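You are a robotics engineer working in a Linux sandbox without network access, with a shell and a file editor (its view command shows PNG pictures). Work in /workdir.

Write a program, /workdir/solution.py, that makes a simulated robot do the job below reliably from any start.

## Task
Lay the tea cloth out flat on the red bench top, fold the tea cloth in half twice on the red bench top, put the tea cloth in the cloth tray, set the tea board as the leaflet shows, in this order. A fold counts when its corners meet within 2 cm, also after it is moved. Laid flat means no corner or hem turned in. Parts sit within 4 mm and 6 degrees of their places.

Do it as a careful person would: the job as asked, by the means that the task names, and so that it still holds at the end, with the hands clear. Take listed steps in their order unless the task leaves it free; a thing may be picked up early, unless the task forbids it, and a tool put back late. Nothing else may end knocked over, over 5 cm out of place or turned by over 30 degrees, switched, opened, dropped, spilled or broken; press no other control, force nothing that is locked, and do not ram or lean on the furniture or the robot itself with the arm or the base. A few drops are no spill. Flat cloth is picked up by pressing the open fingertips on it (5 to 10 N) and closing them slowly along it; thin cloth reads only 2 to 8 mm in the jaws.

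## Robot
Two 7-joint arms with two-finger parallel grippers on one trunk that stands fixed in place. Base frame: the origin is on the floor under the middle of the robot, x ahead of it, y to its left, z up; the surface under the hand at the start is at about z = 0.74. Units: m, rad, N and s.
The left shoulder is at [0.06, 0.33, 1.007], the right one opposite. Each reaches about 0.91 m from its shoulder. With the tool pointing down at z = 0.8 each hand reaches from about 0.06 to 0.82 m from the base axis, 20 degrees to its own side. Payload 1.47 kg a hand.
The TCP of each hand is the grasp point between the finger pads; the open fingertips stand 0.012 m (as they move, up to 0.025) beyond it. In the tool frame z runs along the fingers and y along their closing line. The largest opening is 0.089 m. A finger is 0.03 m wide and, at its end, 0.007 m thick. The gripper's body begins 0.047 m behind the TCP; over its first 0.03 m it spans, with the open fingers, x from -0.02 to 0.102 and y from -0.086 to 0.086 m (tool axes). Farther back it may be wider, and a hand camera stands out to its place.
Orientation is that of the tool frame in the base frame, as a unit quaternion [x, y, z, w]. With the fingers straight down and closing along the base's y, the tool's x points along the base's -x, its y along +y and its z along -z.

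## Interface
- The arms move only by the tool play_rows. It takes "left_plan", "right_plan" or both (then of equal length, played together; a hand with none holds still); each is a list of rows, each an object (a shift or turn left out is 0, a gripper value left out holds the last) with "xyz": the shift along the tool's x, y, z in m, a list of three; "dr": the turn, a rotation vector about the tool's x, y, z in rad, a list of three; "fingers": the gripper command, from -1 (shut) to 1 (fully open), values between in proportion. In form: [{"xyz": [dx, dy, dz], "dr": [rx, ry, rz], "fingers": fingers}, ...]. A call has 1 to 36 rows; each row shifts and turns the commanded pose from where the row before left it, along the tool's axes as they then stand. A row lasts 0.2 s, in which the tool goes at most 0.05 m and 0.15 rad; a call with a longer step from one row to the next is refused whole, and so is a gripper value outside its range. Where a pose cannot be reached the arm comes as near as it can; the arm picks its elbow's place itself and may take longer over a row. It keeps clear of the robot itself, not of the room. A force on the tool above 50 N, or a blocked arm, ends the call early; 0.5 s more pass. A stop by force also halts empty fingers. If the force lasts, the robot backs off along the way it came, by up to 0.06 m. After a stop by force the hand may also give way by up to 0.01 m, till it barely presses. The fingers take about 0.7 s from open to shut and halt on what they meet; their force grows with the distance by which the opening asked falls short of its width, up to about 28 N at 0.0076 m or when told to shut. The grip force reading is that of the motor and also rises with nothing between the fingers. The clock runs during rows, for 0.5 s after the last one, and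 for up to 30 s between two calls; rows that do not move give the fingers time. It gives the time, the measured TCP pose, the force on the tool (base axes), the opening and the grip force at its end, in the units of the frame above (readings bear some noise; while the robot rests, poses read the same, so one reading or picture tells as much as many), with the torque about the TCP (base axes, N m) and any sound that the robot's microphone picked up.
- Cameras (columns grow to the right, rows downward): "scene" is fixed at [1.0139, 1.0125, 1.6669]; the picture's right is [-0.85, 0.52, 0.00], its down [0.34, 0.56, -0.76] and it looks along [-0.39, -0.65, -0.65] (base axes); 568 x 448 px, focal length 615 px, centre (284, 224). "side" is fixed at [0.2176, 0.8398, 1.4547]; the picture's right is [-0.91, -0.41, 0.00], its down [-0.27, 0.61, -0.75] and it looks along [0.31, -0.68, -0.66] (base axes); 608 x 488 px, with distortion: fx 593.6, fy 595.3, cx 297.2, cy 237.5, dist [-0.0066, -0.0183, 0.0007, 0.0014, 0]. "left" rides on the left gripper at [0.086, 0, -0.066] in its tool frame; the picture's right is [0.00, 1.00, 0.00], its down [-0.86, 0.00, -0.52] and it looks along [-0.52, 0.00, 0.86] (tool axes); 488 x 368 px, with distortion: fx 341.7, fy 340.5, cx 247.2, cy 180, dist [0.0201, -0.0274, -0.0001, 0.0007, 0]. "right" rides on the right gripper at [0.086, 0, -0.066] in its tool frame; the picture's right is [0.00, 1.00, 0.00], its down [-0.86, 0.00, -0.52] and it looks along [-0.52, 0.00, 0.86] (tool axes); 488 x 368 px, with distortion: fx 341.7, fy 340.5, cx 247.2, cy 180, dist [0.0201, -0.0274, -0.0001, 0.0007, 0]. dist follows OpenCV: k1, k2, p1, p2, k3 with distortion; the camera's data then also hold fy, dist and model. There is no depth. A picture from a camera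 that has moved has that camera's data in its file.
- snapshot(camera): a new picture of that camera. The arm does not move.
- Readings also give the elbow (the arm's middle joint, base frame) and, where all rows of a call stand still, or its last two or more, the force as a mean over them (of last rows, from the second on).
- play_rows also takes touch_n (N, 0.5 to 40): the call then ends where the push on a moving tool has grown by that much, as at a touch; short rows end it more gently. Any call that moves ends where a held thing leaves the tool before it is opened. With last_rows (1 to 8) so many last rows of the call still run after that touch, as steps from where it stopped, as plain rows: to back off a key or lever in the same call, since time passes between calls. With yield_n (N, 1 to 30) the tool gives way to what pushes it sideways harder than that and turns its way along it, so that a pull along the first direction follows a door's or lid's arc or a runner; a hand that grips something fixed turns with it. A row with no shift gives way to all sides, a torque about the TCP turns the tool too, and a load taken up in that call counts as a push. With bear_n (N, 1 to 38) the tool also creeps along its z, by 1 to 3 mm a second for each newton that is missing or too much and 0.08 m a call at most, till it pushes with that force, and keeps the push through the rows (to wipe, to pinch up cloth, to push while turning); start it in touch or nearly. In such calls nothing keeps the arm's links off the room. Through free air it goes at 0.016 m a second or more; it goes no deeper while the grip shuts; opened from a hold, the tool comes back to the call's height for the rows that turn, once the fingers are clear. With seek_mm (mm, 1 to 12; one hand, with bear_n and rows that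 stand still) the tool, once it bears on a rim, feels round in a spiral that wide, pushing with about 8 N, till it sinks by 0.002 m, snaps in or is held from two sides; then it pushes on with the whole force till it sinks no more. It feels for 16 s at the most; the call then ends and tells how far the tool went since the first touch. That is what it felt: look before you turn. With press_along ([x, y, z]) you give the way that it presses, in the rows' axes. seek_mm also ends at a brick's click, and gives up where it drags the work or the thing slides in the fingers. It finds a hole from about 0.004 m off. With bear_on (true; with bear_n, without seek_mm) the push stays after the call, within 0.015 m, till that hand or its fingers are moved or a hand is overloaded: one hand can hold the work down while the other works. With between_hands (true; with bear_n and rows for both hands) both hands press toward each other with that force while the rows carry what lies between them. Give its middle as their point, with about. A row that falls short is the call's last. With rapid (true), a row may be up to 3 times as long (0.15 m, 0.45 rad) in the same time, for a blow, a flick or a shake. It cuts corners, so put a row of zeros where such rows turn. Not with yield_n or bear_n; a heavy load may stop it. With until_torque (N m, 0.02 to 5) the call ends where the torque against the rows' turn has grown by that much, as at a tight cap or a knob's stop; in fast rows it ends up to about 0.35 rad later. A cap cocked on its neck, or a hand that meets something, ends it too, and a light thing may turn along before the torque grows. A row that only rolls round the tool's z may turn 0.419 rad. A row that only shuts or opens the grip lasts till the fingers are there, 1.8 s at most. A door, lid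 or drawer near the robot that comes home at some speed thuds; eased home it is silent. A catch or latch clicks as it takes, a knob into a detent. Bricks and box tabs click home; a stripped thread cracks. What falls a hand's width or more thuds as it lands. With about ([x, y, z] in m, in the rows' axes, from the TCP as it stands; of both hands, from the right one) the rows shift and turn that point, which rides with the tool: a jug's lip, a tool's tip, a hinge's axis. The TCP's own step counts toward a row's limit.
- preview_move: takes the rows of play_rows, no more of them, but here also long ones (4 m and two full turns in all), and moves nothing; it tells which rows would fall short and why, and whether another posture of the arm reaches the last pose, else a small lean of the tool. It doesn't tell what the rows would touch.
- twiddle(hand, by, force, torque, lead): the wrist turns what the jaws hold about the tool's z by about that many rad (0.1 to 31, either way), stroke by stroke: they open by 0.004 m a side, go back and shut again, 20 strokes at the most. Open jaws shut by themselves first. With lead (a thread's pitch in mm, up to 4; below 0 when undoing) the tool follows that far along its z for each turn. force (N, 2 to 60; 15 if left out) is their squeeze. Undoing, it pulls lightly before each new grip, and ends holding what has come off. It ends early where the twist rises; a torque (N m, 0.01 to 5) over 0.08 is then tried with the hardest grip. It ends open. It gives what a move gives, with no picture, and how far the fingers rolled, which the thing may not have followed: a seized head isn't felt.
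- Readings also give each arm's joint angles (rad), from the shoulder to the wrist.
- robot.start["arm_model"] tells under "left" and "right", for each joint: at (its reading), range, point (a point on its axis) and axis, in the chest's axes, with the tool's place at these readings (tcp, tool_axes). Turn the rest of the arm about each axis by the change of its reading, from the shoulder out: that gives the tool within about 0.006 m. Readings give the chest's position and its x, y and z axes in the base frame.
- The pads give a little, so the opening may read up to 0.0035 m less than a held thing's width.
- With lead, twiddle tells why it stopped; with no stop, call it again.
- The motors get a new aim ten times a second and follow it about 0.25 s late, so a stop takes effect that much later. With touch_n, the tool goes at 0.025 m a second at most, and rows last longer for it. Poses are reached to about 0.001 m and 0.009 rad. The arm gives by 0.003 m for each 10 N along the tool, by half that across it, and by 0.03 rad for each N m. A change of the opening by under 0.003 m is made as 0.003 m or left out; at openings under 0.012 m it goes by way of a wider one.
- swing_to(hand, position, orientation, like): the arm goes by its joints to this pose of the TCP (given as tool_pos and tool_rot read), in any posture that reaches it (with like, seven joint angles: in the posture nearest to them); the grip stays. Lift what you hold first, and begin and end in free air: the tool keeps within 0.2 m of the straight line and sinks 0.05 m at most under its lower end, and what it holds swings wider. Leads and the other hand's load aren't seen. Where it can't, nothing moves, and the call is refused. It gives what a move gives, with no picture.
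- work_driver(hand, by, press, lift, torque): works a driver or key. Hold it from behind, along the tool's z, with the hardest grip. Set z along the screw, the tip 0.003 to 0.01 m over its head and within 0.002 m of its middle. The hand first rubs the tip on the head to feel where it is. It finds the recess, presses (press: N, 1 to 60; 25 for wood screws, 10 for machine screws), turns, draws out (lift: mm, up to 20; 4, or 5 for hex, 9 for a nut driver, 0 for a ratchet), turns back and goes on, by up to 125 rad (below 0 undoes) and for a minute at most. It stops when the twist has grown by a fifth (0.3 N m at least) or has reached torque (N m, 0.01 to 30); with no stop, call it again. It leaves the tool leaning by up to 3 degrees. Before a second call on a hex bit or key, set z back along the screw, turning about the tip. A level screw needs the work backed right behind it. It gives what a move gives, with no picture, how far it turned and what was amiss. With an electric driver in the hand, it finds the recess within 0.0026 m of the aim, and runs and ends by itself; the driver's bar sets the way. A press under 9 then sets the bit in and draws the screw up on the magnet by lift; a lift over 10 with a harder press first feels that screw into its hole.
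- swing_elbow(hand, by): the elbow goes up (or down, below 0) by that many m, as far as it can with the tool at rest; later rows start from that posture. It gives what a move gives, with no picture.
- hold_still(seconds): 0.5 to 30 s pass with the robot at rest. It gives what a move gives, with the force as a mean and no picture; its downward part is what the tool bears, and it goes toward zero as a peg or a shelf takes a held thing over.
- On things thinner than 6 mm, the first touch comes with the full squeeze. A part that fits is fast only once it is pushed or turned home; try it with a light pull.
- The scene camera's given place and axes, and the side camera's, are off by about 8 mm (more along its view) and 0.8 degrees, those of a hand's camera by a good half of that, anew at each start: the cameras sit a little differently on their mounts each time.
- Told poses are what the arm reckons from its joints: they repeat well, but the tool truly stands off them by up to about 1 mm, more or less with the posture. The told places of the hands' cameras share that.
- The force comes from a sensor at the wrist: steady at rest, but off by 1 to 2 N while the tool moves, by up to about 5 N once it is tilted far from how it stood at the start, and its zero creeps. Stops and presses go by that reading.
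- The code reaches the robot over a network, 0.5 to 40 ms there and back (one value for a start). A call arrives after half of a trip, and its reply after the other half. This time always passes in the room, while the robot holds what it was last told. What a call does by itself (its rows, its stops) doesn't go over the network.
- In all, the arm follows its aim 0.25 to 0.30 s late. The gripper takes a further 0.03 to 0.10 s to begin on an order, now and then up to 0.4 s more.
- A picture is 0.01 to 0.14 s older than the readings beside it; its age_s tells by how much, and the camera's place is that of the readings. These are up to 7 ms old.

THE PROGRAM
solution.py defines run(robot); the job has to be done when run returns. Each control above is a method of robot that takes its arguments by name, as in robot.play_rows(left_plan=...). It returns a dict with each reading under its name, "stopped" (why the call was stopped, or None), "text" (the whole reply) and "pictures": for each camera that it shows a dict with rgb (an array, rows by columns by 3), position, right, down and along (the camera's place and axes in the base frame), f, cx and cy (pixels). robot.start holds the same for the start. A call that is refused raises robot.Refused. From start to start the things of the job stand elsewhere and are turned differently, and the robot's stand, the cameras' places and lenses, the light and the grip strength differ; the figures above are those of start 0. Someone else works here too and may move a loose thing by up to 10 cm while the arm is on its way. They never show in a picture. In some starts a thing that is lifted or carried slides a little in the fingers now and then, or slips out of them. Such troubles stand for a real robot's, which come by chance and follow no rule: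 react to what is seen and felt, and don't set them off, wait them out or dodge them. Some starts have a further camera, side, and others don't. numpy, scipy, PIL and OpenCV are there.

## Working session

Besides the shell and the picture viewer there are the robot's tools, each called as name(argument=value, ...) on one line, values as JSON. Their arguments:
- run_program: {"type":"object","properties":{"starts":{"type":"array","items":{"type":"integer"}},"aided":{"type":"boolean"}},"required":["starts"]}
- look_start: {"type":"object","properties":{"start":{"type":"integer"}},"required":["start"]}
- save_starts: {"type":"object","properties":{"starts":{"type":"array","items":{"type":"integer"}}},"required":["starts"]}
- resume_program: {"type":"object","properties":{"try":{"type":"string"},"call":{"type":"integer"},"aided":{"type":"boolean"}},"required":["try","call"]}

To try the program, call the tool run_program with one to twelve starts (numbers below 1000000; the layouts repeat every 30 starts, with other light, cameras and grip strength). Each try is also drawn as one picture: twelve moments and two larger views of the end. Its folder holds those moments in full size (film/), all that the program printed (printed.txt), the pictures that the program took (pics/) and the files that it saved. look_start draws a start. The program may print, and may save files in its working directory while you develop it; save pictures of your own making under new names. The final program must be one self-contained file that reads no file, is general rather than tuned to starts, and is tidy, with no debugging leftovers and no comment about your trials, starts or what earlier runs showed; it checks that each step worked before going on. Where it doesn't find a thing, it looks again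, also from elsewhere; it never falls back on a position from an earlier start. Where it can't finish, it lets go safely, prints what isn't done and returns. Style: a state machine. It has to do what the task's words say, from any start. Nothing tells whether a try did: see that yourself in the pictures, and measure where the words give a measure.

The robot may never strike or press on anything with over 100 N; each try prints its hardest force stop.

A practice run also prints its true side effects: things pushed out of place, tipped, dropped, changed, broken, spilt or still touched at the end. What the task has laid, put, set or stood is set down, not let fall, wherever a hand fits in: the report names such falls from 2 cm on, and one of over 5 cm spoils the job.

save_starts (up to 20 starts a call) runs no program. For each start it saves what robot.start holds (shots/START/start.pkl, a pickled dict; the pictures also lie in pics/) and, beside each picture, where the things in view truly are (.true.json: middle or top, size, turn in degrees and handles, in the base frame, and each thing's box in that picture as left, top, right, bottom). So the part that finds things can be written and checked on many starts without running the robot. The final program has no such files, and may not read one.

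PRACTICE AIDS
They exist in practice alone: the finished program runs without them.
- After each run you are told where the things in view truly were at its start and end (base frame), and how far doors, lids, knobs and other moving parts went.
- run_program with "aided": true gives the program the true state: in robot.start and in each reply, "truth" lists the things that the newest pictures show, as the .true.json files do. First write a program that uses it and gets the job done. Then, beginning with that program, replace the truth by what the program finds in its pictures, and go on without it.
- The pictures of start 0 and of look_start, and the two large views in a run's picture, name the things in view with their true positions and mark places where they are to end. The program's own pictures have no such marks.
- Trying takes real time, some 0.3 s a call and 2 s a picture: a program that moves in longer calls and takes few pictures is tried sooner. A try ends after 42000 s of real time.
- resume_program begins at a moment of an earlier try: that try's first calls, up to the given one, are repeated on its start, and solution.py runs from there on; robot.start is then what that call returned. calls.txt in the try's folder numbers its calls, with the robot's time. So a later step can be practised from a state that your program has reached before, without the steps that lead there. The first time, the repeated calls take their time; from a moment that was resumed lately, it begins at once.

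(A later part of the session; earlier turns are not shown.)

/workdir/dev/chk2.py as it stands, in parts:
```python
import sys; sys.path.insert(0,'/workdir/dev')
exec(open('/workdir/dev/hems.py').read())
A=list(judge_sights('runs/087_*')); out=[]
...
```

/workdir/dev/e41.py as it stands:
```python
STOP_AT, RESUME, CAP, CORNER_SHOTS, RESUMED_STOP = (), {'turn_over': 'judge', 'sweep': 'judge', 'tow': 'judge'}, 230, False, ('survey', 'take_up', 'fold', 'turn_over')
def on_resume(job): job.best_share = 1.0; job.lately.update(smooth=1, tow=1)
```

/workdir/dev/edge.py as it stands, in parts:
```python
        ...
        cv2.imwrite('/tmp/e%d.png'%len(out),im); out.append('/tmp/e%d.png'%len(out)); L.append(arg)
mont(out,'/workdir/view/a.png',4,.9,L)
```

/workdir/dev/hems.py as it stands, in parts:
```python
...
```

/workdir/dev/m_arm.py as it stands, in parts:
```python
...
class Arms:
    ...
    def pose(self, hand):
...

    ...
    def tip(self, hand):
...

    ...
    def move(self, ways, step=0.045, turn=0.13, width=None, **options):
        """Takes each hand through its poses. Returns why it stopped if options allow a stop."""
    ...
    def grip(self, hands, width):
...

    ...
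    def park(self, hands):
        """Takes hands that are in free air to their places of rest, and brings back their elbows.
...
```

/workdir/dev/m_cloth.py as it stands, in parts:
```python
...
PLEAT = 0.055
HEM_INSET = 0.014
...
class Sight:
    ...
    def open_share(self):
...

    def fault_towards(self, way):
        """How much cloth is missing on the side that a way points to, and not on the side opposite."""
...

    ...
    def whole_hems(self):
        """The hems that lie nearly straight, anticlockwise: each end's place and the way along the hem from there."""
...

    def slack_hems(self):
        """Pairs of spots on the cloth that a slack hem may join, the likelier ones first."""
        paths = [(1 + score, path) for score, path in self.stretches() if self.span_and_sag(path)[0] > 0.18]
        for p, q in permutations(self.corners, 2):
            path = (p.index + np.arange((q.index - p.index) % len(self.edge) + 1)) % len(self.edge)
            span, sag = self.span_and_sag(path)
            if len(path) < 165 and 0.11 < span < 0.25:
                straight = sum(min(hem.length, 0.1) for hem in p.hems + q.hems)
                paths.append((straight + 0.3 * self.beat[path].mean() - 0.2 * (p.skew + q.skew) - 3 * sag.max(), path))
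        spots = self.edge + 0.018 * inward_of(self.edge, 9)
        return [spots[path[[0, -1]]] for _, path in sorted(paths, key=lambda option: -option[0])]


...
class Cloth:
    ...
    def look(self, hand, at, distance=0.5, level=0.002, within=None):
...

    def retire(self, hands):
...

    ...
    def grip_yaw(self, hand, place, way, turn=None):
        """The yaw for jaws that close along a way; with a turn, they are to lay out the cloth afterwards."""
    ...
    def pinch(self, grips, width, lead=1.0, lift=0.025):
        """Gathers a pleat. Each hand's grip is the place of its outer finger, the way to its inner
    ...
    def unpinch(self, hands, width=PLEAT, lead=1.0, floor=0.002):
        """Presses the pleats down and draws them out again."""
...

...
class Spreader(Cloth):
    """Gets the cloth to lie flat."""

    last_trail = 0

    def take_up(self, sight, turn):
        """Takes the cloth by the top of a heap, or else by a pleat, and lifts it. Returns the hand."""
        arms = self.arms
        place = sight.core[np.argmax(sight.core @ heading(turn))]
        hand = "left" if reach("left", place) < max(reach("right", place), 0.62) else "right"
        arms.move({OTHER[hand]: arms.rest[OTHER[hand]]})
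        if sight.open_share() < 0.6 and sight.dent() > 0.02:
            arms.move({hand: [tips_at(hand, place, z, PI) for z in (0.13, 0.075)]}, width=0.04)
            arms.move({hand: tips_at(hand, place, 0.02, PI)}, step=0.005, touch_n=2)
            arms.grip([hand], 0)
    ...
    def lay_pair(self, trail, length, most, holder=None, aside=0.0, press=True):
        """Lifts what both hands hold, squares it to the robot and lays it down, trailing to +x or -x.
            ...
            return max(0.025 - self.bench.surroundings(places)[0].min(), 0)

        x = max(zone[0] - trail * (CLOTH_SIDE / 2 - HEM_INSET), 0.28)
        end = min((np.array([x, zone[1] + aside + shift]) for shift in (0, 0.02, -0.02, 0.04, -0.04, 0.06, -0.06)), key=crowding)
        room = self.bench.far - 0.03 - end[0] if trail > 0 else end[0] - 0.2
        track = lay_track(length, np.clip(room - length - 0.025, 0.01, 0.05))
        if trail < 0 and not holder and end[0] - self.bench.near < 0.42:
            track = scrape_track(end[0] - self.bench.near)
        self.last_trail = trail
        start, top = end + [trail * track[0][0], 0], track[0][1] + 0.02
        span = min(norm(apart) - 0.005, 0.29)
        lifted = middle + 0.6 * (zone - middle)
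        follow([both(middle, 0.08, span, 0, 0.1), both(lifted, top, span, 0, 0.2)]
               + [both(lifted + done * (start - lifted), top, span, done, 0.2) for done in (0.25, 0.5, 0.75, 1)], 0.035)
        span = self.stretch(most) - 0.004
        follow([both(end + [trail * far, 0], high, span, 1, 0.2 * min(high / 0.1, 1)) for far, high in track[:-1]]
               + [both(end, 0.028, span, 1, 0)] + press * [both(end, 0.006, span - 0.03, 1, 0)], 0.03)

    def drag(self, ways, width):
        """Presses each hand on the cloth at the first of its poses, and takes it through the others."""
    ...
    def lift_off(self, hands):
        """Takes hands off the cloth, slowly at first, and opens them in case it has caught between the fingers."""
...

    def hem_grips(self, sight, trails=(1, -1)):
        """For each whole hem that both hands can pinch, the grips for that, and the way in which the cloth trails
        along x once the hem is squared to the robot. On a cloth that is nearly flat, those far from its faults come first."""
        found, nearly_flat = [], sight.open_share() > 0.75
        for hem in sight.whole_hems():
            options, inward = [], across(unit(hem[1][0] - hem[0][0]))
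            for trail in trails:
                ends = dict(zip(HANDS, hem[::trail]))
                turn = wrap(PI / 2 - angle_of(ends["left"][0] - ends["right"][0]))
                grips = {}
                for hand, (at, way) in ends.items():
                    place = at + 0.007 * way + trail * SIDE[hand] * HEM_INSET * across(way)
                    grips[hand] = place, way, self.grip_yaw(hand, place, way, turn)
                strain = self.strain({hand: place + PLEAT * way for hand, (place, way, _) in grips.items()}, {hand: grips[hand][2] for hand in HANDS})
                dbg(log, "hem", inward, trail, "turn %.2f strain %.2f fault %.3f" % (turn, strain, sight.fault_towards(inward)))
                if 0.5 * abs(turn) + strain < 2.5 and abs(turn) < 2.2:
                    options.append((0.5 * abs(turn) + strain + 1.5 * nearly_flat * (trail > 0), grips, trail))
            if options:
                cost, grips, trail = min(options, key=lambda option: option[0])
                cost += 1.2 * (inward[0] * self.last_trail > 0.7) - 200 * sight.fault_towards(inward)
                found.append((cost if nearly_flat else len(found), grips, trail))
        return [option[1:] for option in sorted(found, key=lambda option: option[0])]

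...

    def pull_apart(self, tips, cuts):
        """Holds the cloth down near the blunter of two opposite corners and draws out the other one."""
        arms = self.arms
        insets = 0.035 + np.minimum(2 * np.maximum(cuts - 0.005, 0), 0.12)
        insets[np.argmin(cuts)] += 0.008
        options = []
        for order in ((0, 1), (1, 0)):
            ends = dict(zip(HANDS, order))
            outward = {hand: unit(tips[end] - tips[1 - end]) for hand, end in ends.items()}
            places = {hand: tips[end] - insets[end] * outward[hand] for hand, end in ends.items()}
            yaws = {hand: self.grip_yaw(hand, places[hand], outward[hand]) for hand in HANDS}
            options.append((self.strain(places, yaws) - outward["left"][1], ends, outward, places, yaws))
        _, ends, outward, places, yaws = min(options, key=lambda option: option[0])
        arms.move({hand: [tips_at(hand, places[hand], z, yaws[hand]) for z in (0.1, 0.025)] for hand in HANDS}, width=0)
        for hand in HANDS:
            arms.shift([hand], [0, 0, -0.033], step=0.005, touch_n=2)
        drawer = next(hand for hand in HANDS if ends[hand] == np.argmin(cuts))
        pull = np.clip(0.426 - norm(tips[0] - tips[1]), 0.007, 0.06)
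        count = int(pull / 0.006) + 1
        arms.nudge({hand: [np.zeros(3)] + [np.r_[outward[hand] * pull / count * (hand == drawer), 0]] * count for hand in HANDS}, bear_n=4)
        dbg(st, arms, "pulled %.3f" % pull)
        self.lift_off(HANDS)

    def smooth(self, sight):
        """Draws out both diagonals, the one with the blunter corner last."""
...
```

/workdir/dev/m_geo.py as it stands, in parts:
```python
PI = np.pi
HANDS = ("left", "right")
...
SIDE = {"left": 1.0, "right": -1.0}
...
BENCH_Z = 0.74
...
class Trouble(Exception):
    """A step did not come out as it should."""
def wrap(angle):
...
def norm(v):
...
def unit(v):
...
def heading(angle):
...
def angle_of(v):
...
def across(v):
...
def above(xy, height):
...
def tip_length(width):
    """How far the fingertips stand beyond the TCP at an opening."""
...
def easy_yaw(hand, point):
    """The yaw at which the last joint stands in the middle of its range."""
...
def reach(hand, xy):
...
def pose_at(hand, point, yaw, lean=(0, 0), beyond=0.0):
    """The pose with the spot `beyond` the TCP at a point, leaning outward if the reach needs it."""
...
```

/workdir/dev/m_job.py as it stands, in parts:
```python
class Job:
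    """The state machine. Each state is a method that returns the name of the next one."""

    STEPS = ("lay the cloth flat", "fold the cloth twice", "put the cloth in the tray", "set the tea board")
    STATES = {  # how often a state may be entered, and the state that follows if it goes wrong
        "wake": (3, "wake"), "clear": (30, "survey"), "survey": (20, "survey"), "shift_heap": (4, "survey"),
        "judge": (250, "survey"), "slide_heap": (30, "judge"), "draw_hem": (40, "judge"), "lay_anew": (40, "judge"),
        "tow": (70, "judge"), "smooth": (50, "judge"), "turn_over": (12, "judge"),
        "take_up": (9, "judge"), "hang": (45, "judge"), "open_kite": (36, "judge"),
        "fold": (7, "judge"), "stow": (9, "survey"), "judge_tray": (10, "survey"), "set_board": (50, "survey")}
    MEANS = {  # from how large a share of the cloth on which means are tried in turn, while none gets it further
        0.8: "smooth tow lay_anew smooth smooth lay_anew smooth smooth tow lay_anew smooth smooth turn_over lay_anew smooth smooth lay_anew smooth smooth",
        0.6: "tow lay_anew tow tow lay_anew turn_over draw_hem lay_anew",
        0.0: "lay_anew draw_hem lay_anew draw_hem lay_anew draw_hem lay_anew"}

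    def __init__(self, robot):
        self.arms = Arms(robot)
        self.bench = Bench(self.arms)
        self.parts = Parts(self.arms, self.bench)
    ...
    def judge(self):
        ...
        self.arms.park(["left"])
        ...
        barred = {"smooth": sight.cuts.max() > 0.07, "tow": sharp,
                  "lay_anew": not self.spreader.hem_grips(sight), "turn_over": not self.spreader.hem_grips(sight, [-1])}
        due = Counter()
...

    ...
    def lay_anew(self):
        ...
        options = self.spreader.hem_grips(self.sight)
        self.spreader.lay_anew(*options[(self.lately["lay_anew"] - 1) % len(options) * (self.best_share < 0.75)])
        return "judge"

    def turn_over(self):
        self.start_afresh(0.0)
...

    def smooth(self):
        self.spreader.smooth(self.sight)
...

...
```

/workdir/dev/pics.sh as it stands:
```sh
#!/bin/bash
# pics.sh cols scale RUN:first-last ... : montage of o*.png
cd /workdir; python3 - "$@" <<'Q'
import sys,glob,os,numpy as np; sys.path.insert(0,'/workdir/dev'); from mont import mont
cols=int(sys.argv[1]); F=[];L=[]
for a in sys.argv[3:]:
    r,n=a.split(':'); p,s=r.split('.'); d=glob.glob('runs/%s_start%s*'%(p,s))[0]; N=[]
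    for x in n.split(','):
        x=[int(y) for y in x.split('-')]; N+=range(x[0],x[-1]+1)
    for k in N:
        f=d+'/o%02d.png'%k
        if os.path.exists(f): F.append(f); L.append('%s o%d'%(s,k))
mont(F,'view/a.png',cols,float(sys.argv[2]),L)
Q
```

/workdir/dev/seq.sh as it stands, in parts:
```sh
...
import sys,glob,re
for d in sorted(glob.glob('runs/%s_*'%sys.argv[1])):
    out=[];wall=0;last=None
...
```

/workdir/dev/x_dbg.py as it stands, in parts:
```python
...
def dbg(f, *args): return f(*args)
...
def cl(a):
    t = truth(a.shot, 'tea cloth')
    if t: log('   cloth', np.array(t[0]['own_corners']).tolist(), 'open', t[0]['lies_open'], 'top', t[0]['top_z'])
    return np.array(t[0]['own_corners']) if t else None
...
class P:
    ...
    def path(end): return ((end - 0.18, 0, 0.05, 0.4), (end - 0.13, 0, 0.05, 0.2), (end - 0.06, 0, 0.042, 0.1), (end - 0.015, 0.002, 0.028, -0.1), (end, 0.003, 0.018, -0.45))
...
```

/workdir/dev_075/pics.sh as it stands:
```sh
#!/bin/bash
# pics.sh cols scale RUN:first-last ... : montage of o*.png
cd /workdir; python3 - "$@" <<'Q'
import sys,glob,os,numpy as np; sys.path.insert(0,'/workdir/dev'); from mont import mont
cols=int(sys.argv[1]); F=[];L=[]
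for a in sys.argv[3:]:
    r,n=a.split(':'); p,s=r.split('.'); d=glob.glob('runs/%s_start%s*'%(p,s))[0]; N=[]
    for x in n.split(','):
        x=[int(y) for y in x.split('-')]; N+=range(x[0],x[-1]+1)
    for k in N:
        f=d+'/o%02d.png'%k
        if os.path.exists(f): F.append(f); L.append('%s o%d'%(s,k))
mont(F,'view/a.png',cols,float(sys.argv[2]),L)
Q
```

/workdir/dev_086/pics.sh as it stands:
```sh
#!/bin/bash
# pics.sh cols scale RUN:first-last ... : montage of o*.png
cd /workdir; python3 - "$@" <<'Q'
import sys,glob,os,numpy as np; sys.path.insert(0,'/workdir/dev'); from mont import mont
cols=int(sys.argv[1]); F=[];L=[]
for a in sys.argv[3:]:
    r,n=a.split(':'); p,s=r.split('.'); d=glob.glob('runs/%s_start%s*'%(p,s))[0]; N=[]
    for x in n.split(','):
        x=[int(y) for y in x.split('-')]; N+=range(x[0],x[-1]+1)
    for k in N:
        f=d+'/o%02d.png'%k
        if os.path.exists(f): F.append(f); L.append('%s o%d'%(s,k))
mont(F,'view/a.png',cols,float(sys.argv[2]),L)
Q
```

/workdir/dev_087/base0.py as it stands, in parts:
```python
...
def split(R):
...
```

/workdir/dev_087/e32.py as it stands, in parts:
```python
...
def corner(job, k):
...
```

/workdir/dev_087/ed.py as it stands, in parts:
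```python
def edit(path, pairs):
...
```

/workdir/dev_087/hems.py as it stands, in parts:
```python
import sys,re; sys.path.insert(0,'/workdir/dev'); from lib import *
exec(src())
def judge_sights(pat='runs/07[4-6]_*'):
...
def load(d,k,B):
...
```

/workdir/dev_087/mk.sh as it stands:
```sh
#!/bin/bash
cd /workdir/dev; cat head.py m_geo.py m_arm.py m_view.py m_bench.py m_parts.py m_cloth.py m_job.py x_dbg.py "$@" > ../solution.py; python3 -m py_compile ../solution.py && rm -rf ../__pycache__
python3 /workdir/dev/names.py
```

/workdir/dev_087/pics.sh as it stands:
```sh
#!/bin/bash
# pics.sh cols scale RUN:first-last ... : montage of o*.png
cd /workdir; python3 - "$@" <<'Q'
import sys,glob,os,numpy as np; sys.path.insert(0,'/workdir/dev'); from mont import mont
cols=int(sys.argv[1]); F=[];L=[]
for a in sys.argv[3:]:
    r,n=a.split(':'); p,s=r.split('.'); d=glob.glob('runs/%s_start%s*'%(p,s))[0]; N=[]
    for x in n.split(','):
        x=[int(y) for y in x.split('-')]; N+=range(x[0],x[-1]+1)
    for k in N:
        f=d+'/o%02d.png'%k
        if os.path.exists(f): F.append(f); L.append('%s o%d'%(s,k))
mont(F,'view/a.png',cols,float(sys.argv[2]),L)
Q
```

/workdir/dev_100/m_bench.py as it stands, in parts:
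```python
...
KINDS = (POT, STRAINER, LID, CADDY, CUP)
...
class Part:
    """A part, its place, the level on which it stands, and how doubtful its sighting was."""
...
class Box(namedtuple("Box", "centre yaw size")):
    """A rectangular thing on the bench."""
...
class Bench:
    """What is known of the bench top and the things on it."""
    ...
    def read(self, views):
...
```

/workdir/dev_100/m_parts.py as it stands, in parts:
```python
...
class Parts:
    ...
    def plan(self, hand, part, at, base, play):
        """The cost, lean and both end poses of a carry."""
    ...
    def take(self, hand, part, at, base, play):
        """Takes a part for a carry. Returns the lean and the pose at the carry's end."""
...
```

```bash
cd /workdir; cat > dev/chk3.py <<'Q'
import sys; sys.path.insert(0,'/workdir/dev')
exec(open('/workdir/dev/hems.py').read())
A={(d[-3:],k):(d,k,B) for d,k,B in judge_sights('runs/%s_*'%sys.argv[1])}; out=[]
for a in sys.argv[2:]:
  for k in a.split(':')[1].split(','):
    d,k,B=A[a.split(':')[0],int(k)]
    v,G,s,t=load(d,k,B)
    b=Bench(None); b.__dict__.update({k:(Box(*x[1:]) if isinstance(x,tuple) and x[0]=='Box' else x) for k,x in B.items()})
    b.loose=[Part([k for k in KINDS if k.name==x[1]][0],*x[2:]) for x in B['loose']]
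    b.seated={}; sp=Spreader(None,b); g=sp.hem_grips(s)
    im=v.plan(G,BENCH_Z+.002)[0][::-1,::-1,::-1].copy()
    def px(p): return tuple(np.round(np.array(G.shape) - 1 - (p[:2] - G.low) / G.cell).astype(int)[::-1].tolist())
    for n,(grips,trail) in list(enumerate(g[:2]))[::-1]:
        for h,(p,w,y) in grips.items():
            c=(0,255,0) if n==0 else (255,200,0)
            cv2.circle(im,px(p),4,c,-1); cv2.line(im,px(p),px(p+w*.06),c,2); cv2.putText(im,h[0]+'%+d'%trail,px(p+w*.06),0,.6,c,2)
    if t:
        for q in np.array(t['own_corners']): cv2.circle(im,px(q),3,(0,255,255),1)
    cv2.putText(im,'%s %d %.2f n%d'%(d[-3:],k,s.open_share(),len(g)),(35,50),0,.6,(255,255,255),1); out.append(im[30:370,30:370])
out+=[0*out[0]]*(-len(out)%5)
cv2.imwrite('view/a.png',np.vstack([np.hstack(out[i:i+5]) for i in range(0,len(out),5)]))
Q
python3 dev/chk3.py 100 301:6,9,14,17 322:7,13,20 305:14,16,19,24 324:6,9,12 325:24; grep -E '^> (judge|tow|turn|sweep)' runs/100_start322/log.txt | head -22 | cut -d' ' -f2,4 | tr '\n' ' '; echo;  grep -E '^> (judge|tow|turn|sweep)' runs/100_start301/log.txt | head -22 | cut -d' ' -f2,4 | tr '\n' ' '
```

```text
judge 173 judge 185 judge 201 judge 221 judge 245 judge 271 judge 297 tow 301 judge 309 judge 334 tow 338 judge 346 sweep 350 judge 374 tow 378 judge 386 sweep 391 judge 415 turn_over 419 judge 436 tow 440 judge 448 
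judge 258 judge 270 judge 287 judge 301 judge 321 tow 325 judge 333 judge 357 tow 361 judge 369 tow 373 judge 381 sweep 385 judge 408 judge 434 tow 438 judge 446 sweep 450 judge 474 judge 501 turn_over 505 judge 522 Traceback (most recent call last):
  File "/workdir/dev/chk3.py", line 7, in <module>
    v,G,s,t=load(d,k,B)
            ~~~~^^^^^^^
  File "<string>", line 15, in load
ValueError: The truth value of an array with more than one element is ambiguous. Use a.any() or a.all()
```

View /workdir/view/a.png

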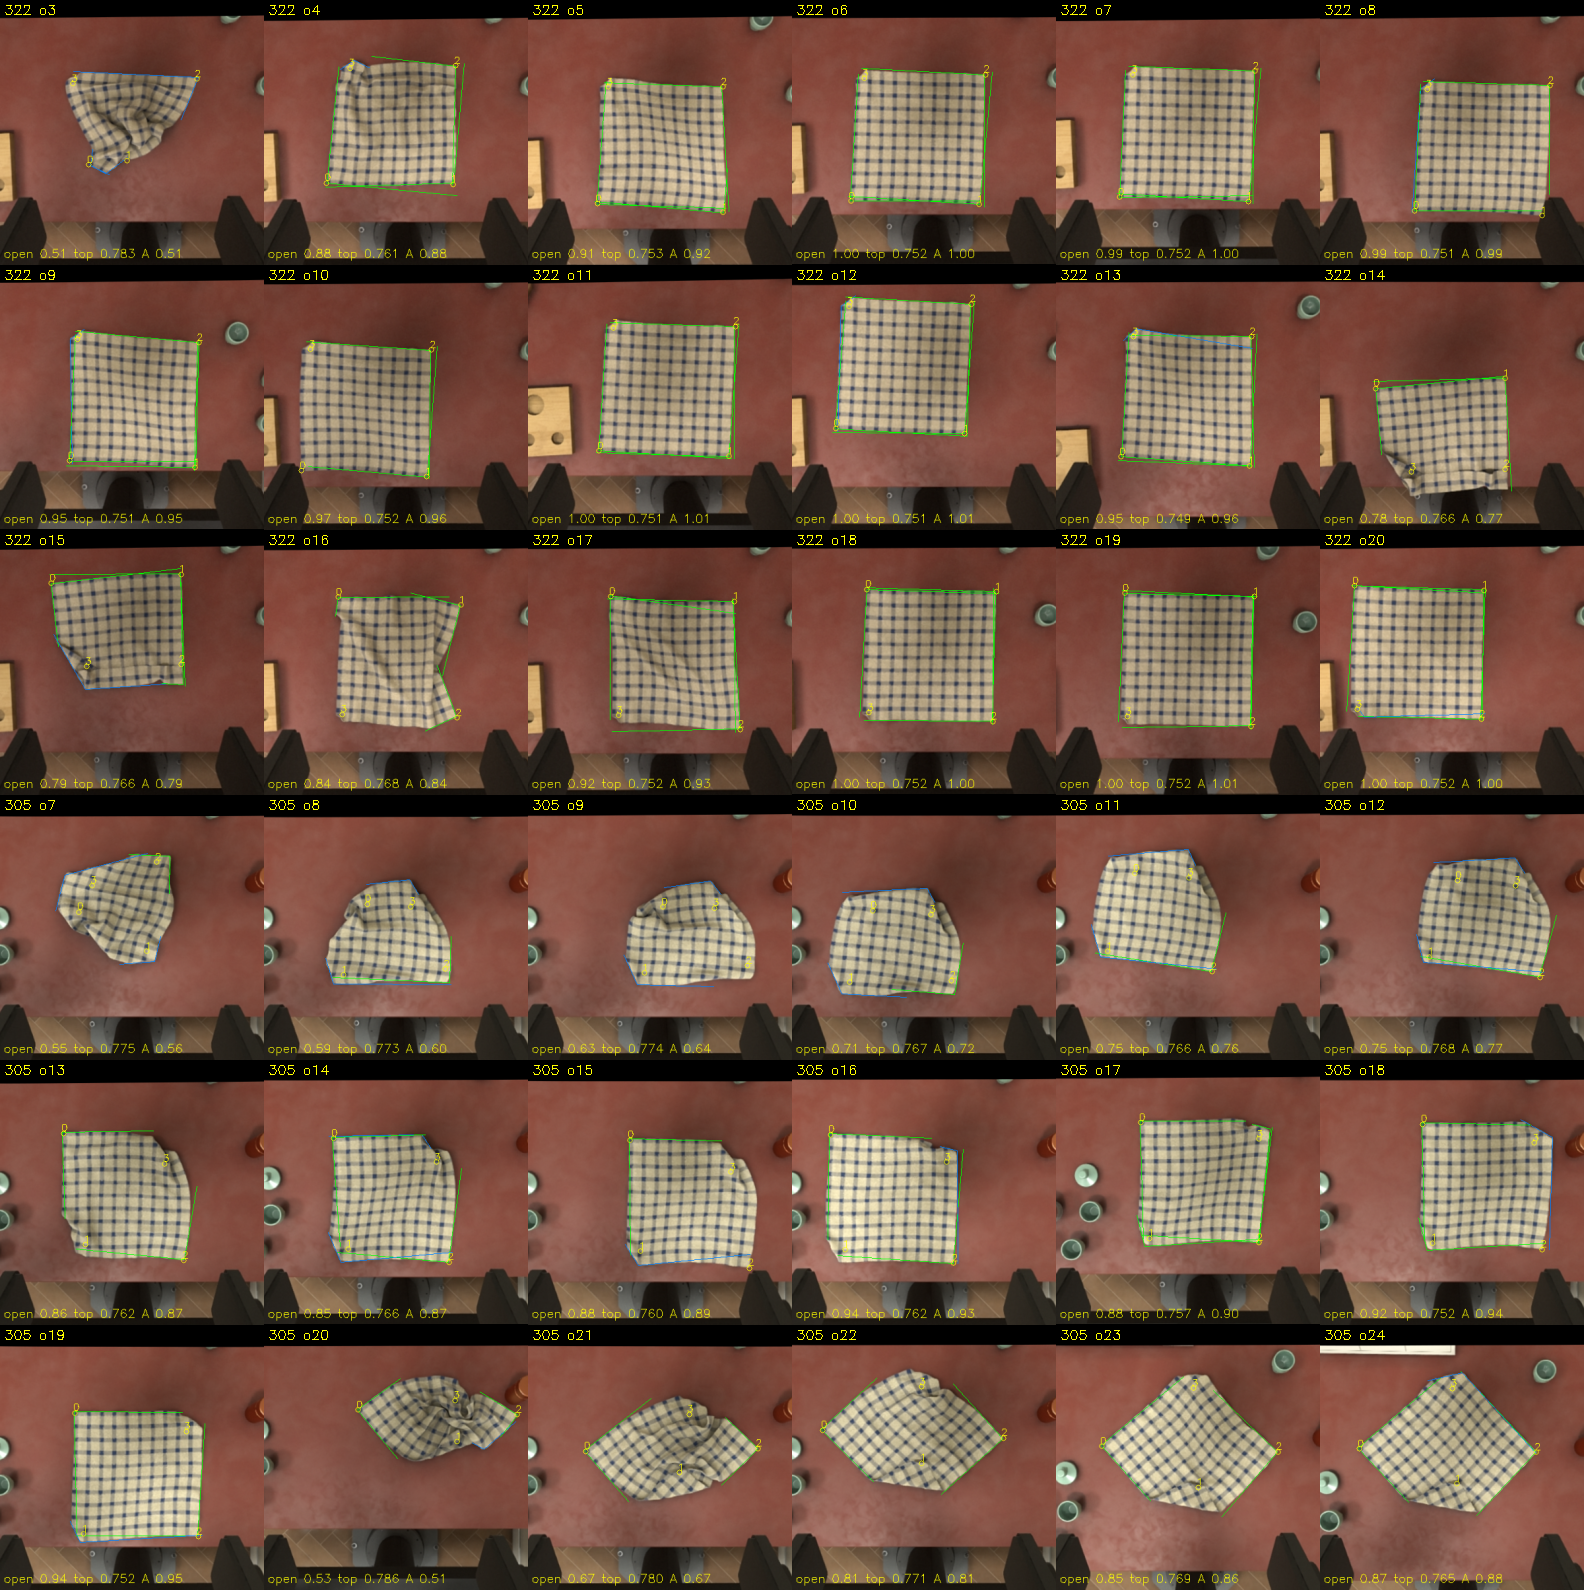

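```bash
cd /workdir; sed -i "s/isinstance(x,tuple) and x\[0\]=='Box'/isinstance(x,tuple) and isinstance(x[0],str) and x[0]=='Box'/" dev/hems.py dev/chk3.py dev/chk2.py; python3 dev/chk3.py 100 301:6,9,14,17 322:7,13,20 305:14,16,19,24 324:6,9,12 325:24 && echo ok
```

```text
ok
```

View /workdir/view/a.png

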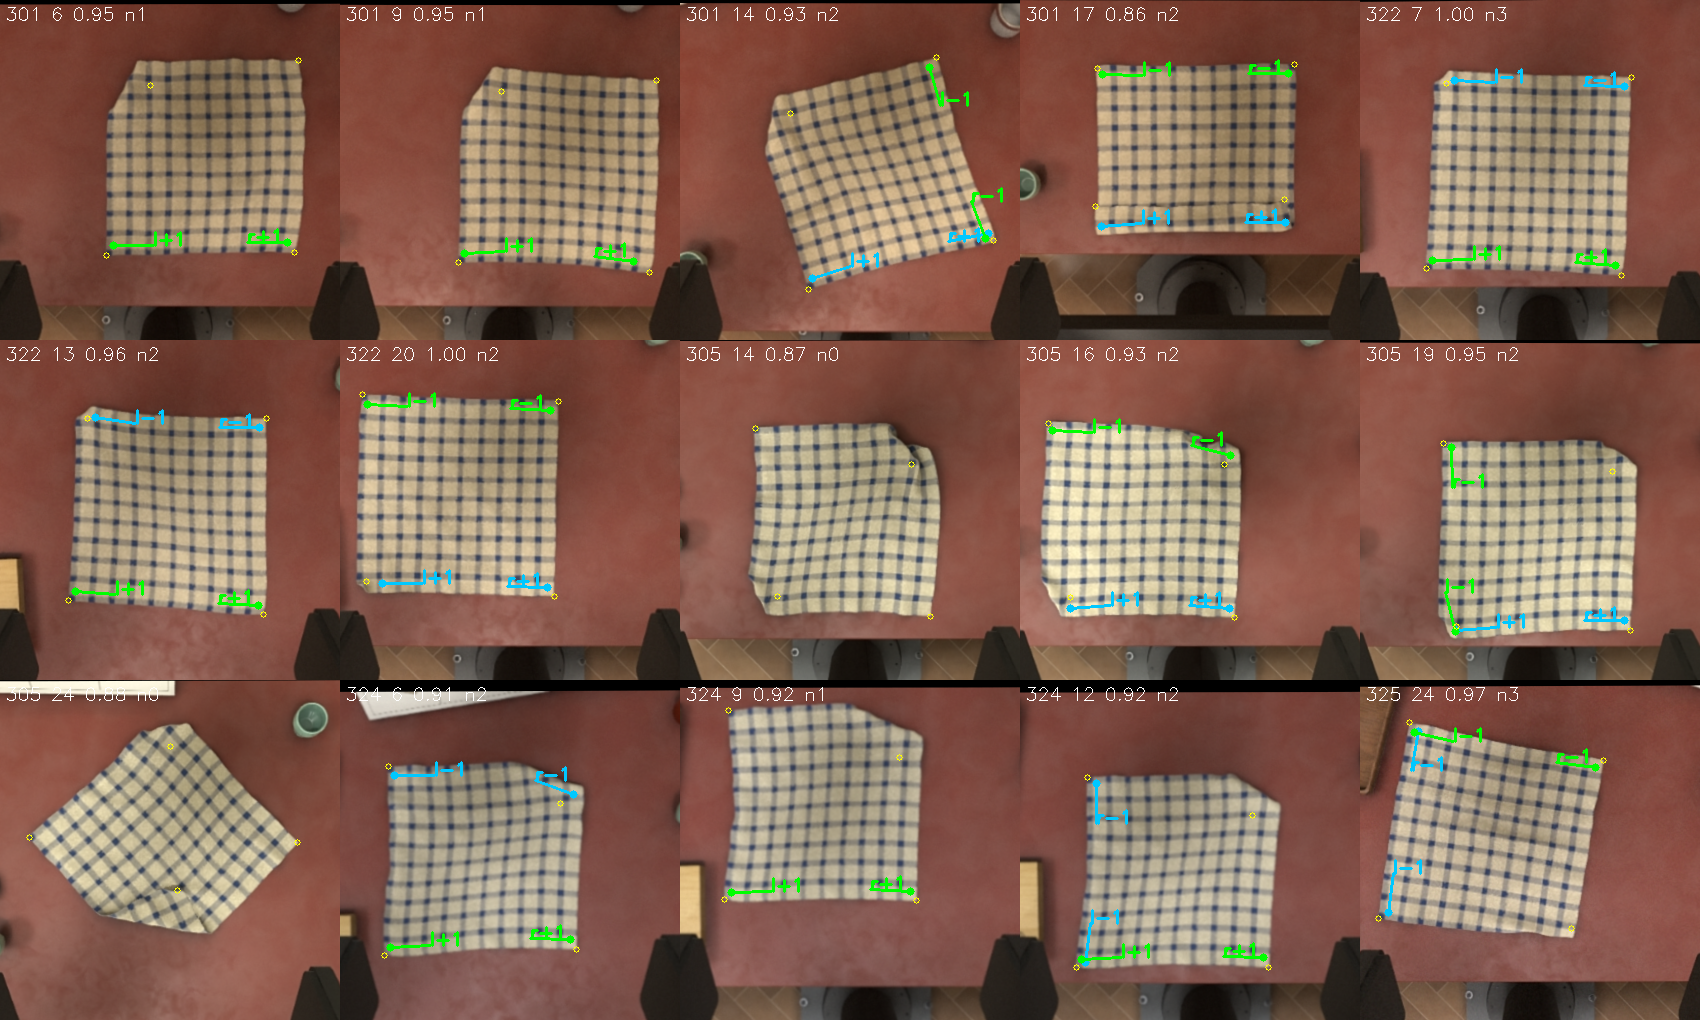

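```bash
cd /workdir/dev; cat > /tmp/p1.py <<'Q'
from ed import edit
edit('m_cloth.py',[
('''

    last_trail = 0
''','\n'),
("        self.last_trail = trail\n",""),
('''    def slack_hems(self):''','''    def far_hem(self):
        """The same for the side of the quad that is farthest from the robot, as far as the outline keeps to it."""
        i = np.argmax(self.middles[:, 0])
        start, end = sorted(self.quad[[i - 1, i]], key=lambda corner: corner[1])
        way = unit(end - start)
        runs = (self.edge[abs((self.edge - start) @ across(way)) < 0.011] - start) @ way
        if np.ptp(runs) < 0.19:
            raise Trouble("the far hem is not straight")
        ends = [self.edge[np.argmin(norm(self.edge - start - run * way))] for run in (runs.min() + 0.02, runs.max() - 0.02)]
        return [(ends[0] - 0.02 * way, way), (ends[1] + 0.02 * way, -way)]

    def slack_hems(self):'''),
(('    def hem_grips(','    def pull_apart('),'''    def grips_at(self, hem, trail):
        """How hard it is to pinch both ends of a hem and to square it to the robot, so that the cloth trails along x; and the grips."""
        ends = dict(zip(HANDS, hem[::trail]))
        turn = wrap(PI / 2 - angle_of(ends["left"][0] - ends["right"][0]))
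        grips = {}
        for hand, (at, way) in ends.items():
            place = at + 0.007 * way + trail * SIDE[hand] * HEM_INSET * across(way)
            grips[hand] = place, way, self.grip_yaw(hand, place, way, turn)
        strain = self.strain({hand: place + PLEAT * way for hand, (place, way, _) in grips.items()}, {hand: grips[hand][2] for hand in HANDS})
        return 0.5 * abs(turn) + strain + 9 * (abs(turn) > 2.2), grips

    def hem_grips(self, sight):
        """The grips and the way of trailing for each whole hem that both hands can take."""
        options = [min(((*self.grips_at(hem, trail), trail) for trail in (1, -1)), key=lambda option: option[0]) for hem in sight.whole_hems()]
        dbg(log, "hem costs", np.array([option[0] for option in options]))
        return [(grips, trail) for cost, grips, trail in options if cost < 2.5]

    def lay_anew(self, grips, trail):
        """Takes the cloth by both ends of a hem and lays it out again."""
        self.pinch(grips, PLEAT)
        self.lay_pair(trail, 0.285, norm(self.arms.tip("left") - self.arms.tip("right")) + 0.03)
        self.unpinch(HANDS)
        self.retire(HANDS)

    def turn_round(self, sight, angle):
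        """Turns the cloth on the bench, with the open fingers pressed on its middle."""
        hand = min(HANDS, key=lambda hand: abs(reach(hand, sight.centre) - 0.48))
        shares = np.linspace(0, 1, int(abs(angle) / 0.09) + 2)
        places = sight.centre + shares[:, None] * (self.bench.zone - sight.centre)
        self.drag({hand: [pose_at(hand, above(place, 0.003), easy_yaw(hand, sight.centre) + (share - 0.5) * angle, beyond=tip_length(0.08))
                          for place, share in zip(places, shares)]}, 0.08)

    def face_fault(self, sight, anew):
        """Brings the side of the cloth with the most faults towards the robot; anew, another one if there is a choice.
        Returns the grips at the hem opposite."""
        angles = [wrap(PI - angle_of(middle - sight.centre)) for middle in sight.middles]
        angle = max(angles, key=lambda angle: sight.fault_towards(heading(PI - angle)) - 0.0005 * abs(angle) - 0.003 * (anew and abs(angle) < 0.8))
        dbg(log, "face", angle)
        if abs(angle) > 0.4 or norm(sight.centre - self.bench.zone) > 0.06:
            self.turn_round(sight, angle)
            sight = self.look("left", self.bench.zone, 0.53)
            self.arms.park(["left"])
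        return self.grips_at(sight.far_hem(), -1)[1]

    def turn_over(self, grips):
        """Takes the cloth by its far hem and lays it on its other face. That hem stays folded over."""
        arms = self.arms
        self.pinch(grips, PLEAT)
        self.lay_pair(1, 0.285, norm(arms.tip("left") - arms.tip("right")) + 0.03, press=False)
        arms.grip(HANDS, 0.03)
        arms.move({hand: [arms.pose(hand) + [x, 0, z, 0, 0, 0] for x, z in ((-0.01, -0.017), (-0.06, -0.02))] for hand in HANDS}, step=0.012, rapid=False)
        self.lift_off(HANDS)

''')])
edit('m_job.py',[(''' * (self.best_share < 0.75)])''','''])'''),
('"smooth tow lay_anew smooth smooth lay_anew smooth smooth tow lay_anew smooth smooth turn_over lay_anew smooth smooth lay_anew smooth smooth"',
 '"smooth tow scrape smooth smooth scrape smooth smooth tow scrape smooth smooth turn_over smooth smooth scrape smooth smooth scrape smooth smooth"'),
('"tow lay_anew tow tow lay_anew turn_over draw_hem lay_anew"','"tow lay_anew tow tow lay_anew scrape draw_hem lay_anew"'),
(' "turn_over": (12, "judge"),',' "scrape": (40, "judge"), "turn_over": (12, "judge"),'),
(', "turn_over": not self.spreader.hem_grips(sight, [-1])}','}'),
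(('    def turn_over(self):','    def smooth(self):'),'''    def scrape(self):
        self.cloth_at = self.bench.zone
        self.spreader.lay_anew(self.spreader.face_fault(self.sight, self.lately["scrape"] > 1), -1)
        return "judge"

    def turn_over(self):
        spreader, self.cloth_at = self.spreader, self.bench.zone
        spreader.turn_over(spreader.face_fault(self.sight, False))
        sight = spreader.look("left", self.cloth_at, 0.53)
        self.arms.park(["left"])
        spreader.lay_anew(spreader.grips_at(sight.far_hem(), -1)[1], -1)
        return "judge"

''')])
Q
PYTHONPATH=. python3 /tmp/p1.py; ./mk.sh e41.py; cd ..; cat dev/mock3.py | head -60
```

```text
"""kinematic mock of the whole job with real survey data and a drawn cloth: catches exceptions, hand gaps and reach"""
import sys,pickle,os,time,inspect; sys.path.insert(0,'/workdir'); sys.path.insert(0,'/workdir/dev')
os.makedirs('/tmp/mock',exist_ok=True)
import numpy as np,cv2
start=pickle.load(open('/workdir/shots/0/start.pkl','rb')); os.chdir('/tmp/mock')
import solution as S
from scipy.spatial.transform import Rotation as Rot
QUIET='-q' in sys.argv
L0=S.log
if QUIET: S.log=lambda *a: L0(*a) if str(a[0]).startswith(('TROUBLE','stow','zone','Trace','SHORT')) or 'Error' in str(a[0]) else None
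def load(path):
    D,T=pickle.load(open(path,'rb')); out=[]
    for tag,h,d,p,tr in D:
        v=S.View.__new__(S.View); v.__dict__.update(d); v.tag=tag; out.append(v)
    return out,T
def stack(): 
    f=sys._getframe(); n=[]
    while f: n.append(f.f_code.co_name); f=f.f_back
    return n
class Robot:
    class Refused(Exception): pass
    def __init__(s): s.start=dict(start); s.r=dict(s.start); s.r['left_joint angles']=s.r['right_joint angles']=[0]*7; s.n=0; s.told=set(); s.hangs=0; s.judged=0
    def rep(s,**k): s.n+=1; return dict(s.r,stopped=None,text='',**k)
    def warn(s,tag,*a):
        key=(tag,[n for n in stack() if n not in ('stack','warn','play_rows','play2','nudge','call','play','move','shift')][0])
        if key not in s.told: s.told.add(key); print('  ',*key,*a)
    def play_rows(s,left_plan=None,right_plan=None,**o):
        assert not(left_plan and right_plan) or len(left_plan)==len(right_plan)
        part='take' in stack()
        if 'lower' in stack() and o.get('touch_n') and abs(np.sum([r['xyz'] for r in left_plan or right_plan],0)[2])>.015:
            h='left' if left_plan else 'right'; s.play2(left_plan,right_plan,part); s.r[h+'_tool_pos']=s.r[h+'_tool_pos']+[0,0,.025]; return dict(s.rep(),stopped='touch')
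        return s.play2(left_plan,right_plan,part)
    def play2(s,left_plan,right_plan,part):
        for i in range(len(left_plan or right_plan)):
            assert i<36
            for h,P in(('left',left_plan),('right',right_plan)):
                if not P: continue
                r=P[i]; R=Rot.from_quat(s.r[h+'_tool_rot']); assert S.norm(r.get('xyz',[0]))<=.0501 and S.norm(r.get('dr',[0]))<=.1501,r
                s.r[h+'_tool_pos']=np.array(s.r[h+'_tool_pos'])+R.apply(r.get('xyz',[0,0,0]))
                s.r[h+'_tool_rot']=(R*Rot.from_rotvec(r.get('dr',[0,0,0]))).as_quat()
                if 'fingers' in r:
                    w=(r['fingers']+1)/2*.089; s.r[h+'_width']=w if w>0 else s.r[h+'_width']-.021 if part else .004 if 'squeeze_edge' in stack() else .0024
            a=S.Arms(s); a.last=s.r; g=S.arm_gap({h:a.pose(h) for h in S.HANDS})
            if g<0.0: s.warn('GAP',round(g,3),a.pose('left'),a.pose('right'))
            for h in S.HANDS:
                p=a.pose(h); d=S.wrist_distance(h,p)
                if d>.655 or d<.15: s.warn('REACH '+h,round(d,3),p)
                if abs(S.twist(h,p,p[3]))>2.8: s.warn('TWIST '+h,round(S.twist(h,p,p[3]),2),p)
                b=Robot.job.bench
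                if b.zone is not None and not part and p[2]<1.0 and not {'carry','let_go','lower','seat','take_up'}&set(stack()):
                    sh=S.hand_shape(s.r[h+'_width']); C=p[:3]+sh[:,:3]@S.rotation(p).T; cl=b.clutter; b.clutter=cl&False; D,H=b.surroundings(C); b.clutter=cl
                    G=np.hypot(np.maximum(D,0),np.maximum(C[:,2:]-.74-H,0))-sh[:,3:]
                    if G.min()<0 and 'stow' not in stack(): s.warn('HIT '+h,round(G.min(),3),'height',H[np.argmin(G.min(0))],p)
        s.r['time']+=.2*(i+1)+.5
        return s.rep()
    def swing_to(s,hand,position,orientation,like=None): s.r[hand+'_tool_pos']=position; s.r[hand+'_tool_rot']=orientation; return s.rep()
    def hold_still(s,seconds): s.r['time']+=seconds; return s.rep()
    def snapshot(s,camera):
        if camera=='scene': return dict(truth=[])
        N=stack(); b=Robot.job.bench
```

resume_program(try="100_start322", call=301, aided=true)

```text
start 322: the program ran to its end; ended at 828 s after 126 calls; force stops 0; side effects: none; picture: runs/104_start322/film.png
truly, at the start (base frame, m): tea cloth middle [0.526, 0.188, 0.759], its own corners [[0.487, 0.269, 0.749], [0.472, 0.179, 0.741], [0.472, 0.111, 0.741], [0.598, 0.196, 0.743]], 24% lying open; red bench top top [0.675, 0.18, 0.74], turned -90.0 degrees; tray top [0.673, 0.527, 0.745], turned -121.0 degrees; tea board middle [0.397, 0.424, 0.751], turned -87.0 degrees; brewing pot middle [0.343, -0.074, 0.771], turned -16.0 degrees; leaf caddy middle [0.457, 0.013, 0.772], turned -32.0 degrees; tasting cup middle [0.677, -0.129, 0.759], turned -165.0 degrees; tasting cup middle [0.517, -0.233, 0.759], turned 42.0 degrees; tasting cup middle [0.376, -0.219, 0.759], turned -94.0 degrees; tasting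 cup middle [0.385, -0.331, 0.759], turned 144.0 degrees; tea strainer middle [0.639, 0.046, 0.762], turned -26.0 degrees; pot lid middle [0.337, 0.123, 0.755], turned 146.0 degrees; cloth tray middle [0.673, 0.527, 0.749], turned -121.0 degrees
truly, at the end (base frame, m): tea cloth middle [0.495, 0.045, 0.743], its own corners [[0.345, -0.099, 0.744], [0.632, -0.083, 0.741], [0.631, 0.18, 0.741], [0.363, 0.195, 0.741]], 93% lying open; red bench top top [0.675, 0.18, 0.74], turned -90.0 degrees; tray top [0.673, 0.527, 0.745], turned -121.0 degrees; tea board middle [0.397, 0.424, 0.751], turned -87.0 degrees; brewing pot middle [0.344, -0.422, 0.771], turned -67.0 degrees; leaf caddy middle [0.4, 0.701, 0.772], turned 55.0 degrees; tasting cup middle [0.739, -0.181, 0.759], turned -170.0 degrees; tasting cup middle [0.578, -0.261, 0.759], turned 38.0 degrees; tasting cup middle [0.479, -0.341, 0.759], turned -115.0 degrees; tasting cup middle [0.385, -0.331, 0.759], turned 144.0 degrees; tea strainer middle [0.481, 0.641, 0.762], turned 37.0 degrees; pot lid middle [0.341, 0.621, 0.755], turned -127.0 degrees; cloth tray middle [0.673, 0.527, 0.749], turned -121.0 degrees
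scrape: the far hem is not straight
```

```bash
cd /workdir; cut -c1-150 runs/104_*/log.txt; dev/pics.sh 5 0.8 104.322:1-10
```

```text
clock 06:30:59
restored /workdir/runs/100_start322/state549.7.pkl 549.7
> judge call 301 t 549.7 wall 696
  o1 sides [297 294 293 295] area 1.005 cuts [ 5  4 14  2] dent 2 true (0.99 array([280 292 296 277]) array([420 389]))
hem costs [3.165 .319 .016 2.383]
> scrape call 305 t 559.1 wall 703
face 1.6081372323107042
   pressed | l [.446 .048 .742] w0.0801 stopped in row 12 (l
   drawn | l [.48  .035 .742] w0.0804 
  o2 sides [307 226 242 277] area .753 cuts [ 2 16  7 22] dent 24 true (0.76 array([279 178 248 263]) array([359 320]))
TROUBLE the far hem is not straight [.421 .581 1.081] [ .489 -.548  1.082] call 317
> judge call 317 t 588.1 wall 741
  o3 sides [306 227 242 278] area .753 cuts [ 2 16  8 23] dent 24 true (0.76 array([279 178 248 263]) array([359 320]))
hem costs [.187 2.425 3.491]
> tow call 321 t 595.8 wall 747
tow [ .907 -.42 ] .0950398915571376 ['right'] blunt [.    .806 .145 1.387] short [1.5   1.117 1.5   1.117]
   pressed | r [ .561 -.005  .742] w0.0299 stopped in row 13 (r
   drawn | r [ .647 -.041  .741] w0.0299 
straighten right [.346 .716 .168] [ .646 -.043  .891]
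> judge call 330 t 615.8 wall 771
  o4 sides [293 271 281 305] area .947 cuts [ 3  6  7 12] dent 9 true (0.95 array([278 255 293 278]) array([415 364]))
hem costs [.796 2.619 .241 4.024]
> smooth call 334 t 623.6 wall 777
   pulled .010 | l [.7   .061 .742] w0.0 | r [ .378 -.046  .741] w0.0 
straighten right [ .208 -.063  .524] [ .376 -.046  .893]
   pulled .035 | l [.493 .16  .742] w0.0 | r [ .573 -.167  .741] w0.0 
> judge call 356 t 670.5 wall 844
  o5 sides [295 290 291 292] area .986 cuts [ 1  5  3 15] dent 2 true (0.98 array([279 289 290 277]) array([410 393]))
hem costs [.741 2.216 .817 .252]
> smooth call 360 t 679.7 wall 851
   pulled .016 | l [.699 .046 .742] w0.0 | r [ .365 -.048  .742] w0.0 
straighten right [ .086 -.11   .653] [ .364 -.048  .893]
   pulled .007 | l [.496 .154 .741] w0.0 | r [ .583 -.167  .741] w0.0 
straighten left [-1.199 -.166  .539] [.42  .579 1.081]
> judge call 383 t 728.4 wall 913
  o6 sides [294 297 294 294] area 1.005 cuts [ 4  5  5 13] dent 3 true (1.0 array([280 294 295 278]) array([420 390]))
hem costs [.758 2.176 .557 .268]
> tow call 387 t 737.2 wall 920
tow [-.26   .966] .11051615906513473 ['left'] blunt [.    .    .    .554] short [.    .053 .    .053]
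   pressed | l [.485 .156 .742] w0.0299 stopped in row 12 (l
   drawn | l [.459 .258 .742] w0.0299 
> judge call 395 t 756.7 wall 950
  o7 sides [296 294 294 295] area 1.007 cuts [ 2  5  5 13] dent 3 true (1.0 array([282 293 295 279]) array([420 392]))
hem costs [.268 2.433 .525 .269]
> scrape call 399 t 764.3 wall 956
face .5323766312612004
   pressed | l [.504 .095 .742] w0.0801 stopped in row 12 (l
   drawn | l [.48  .035 .741] w0.0804 
  o8 sides [262 289 294 279] area .910 cuts [ 1  7  3 14] dent 5 true (0.9 array([242 290 290 260]) array([394 369]))
   held | l [.615 .102 .76 ] w0.0032 | r [ .595 -.053  .761] w0.0024 
stretch .1507342941561862 .1859792846293719
> judge call 427 t 827.8 wall 1083
```

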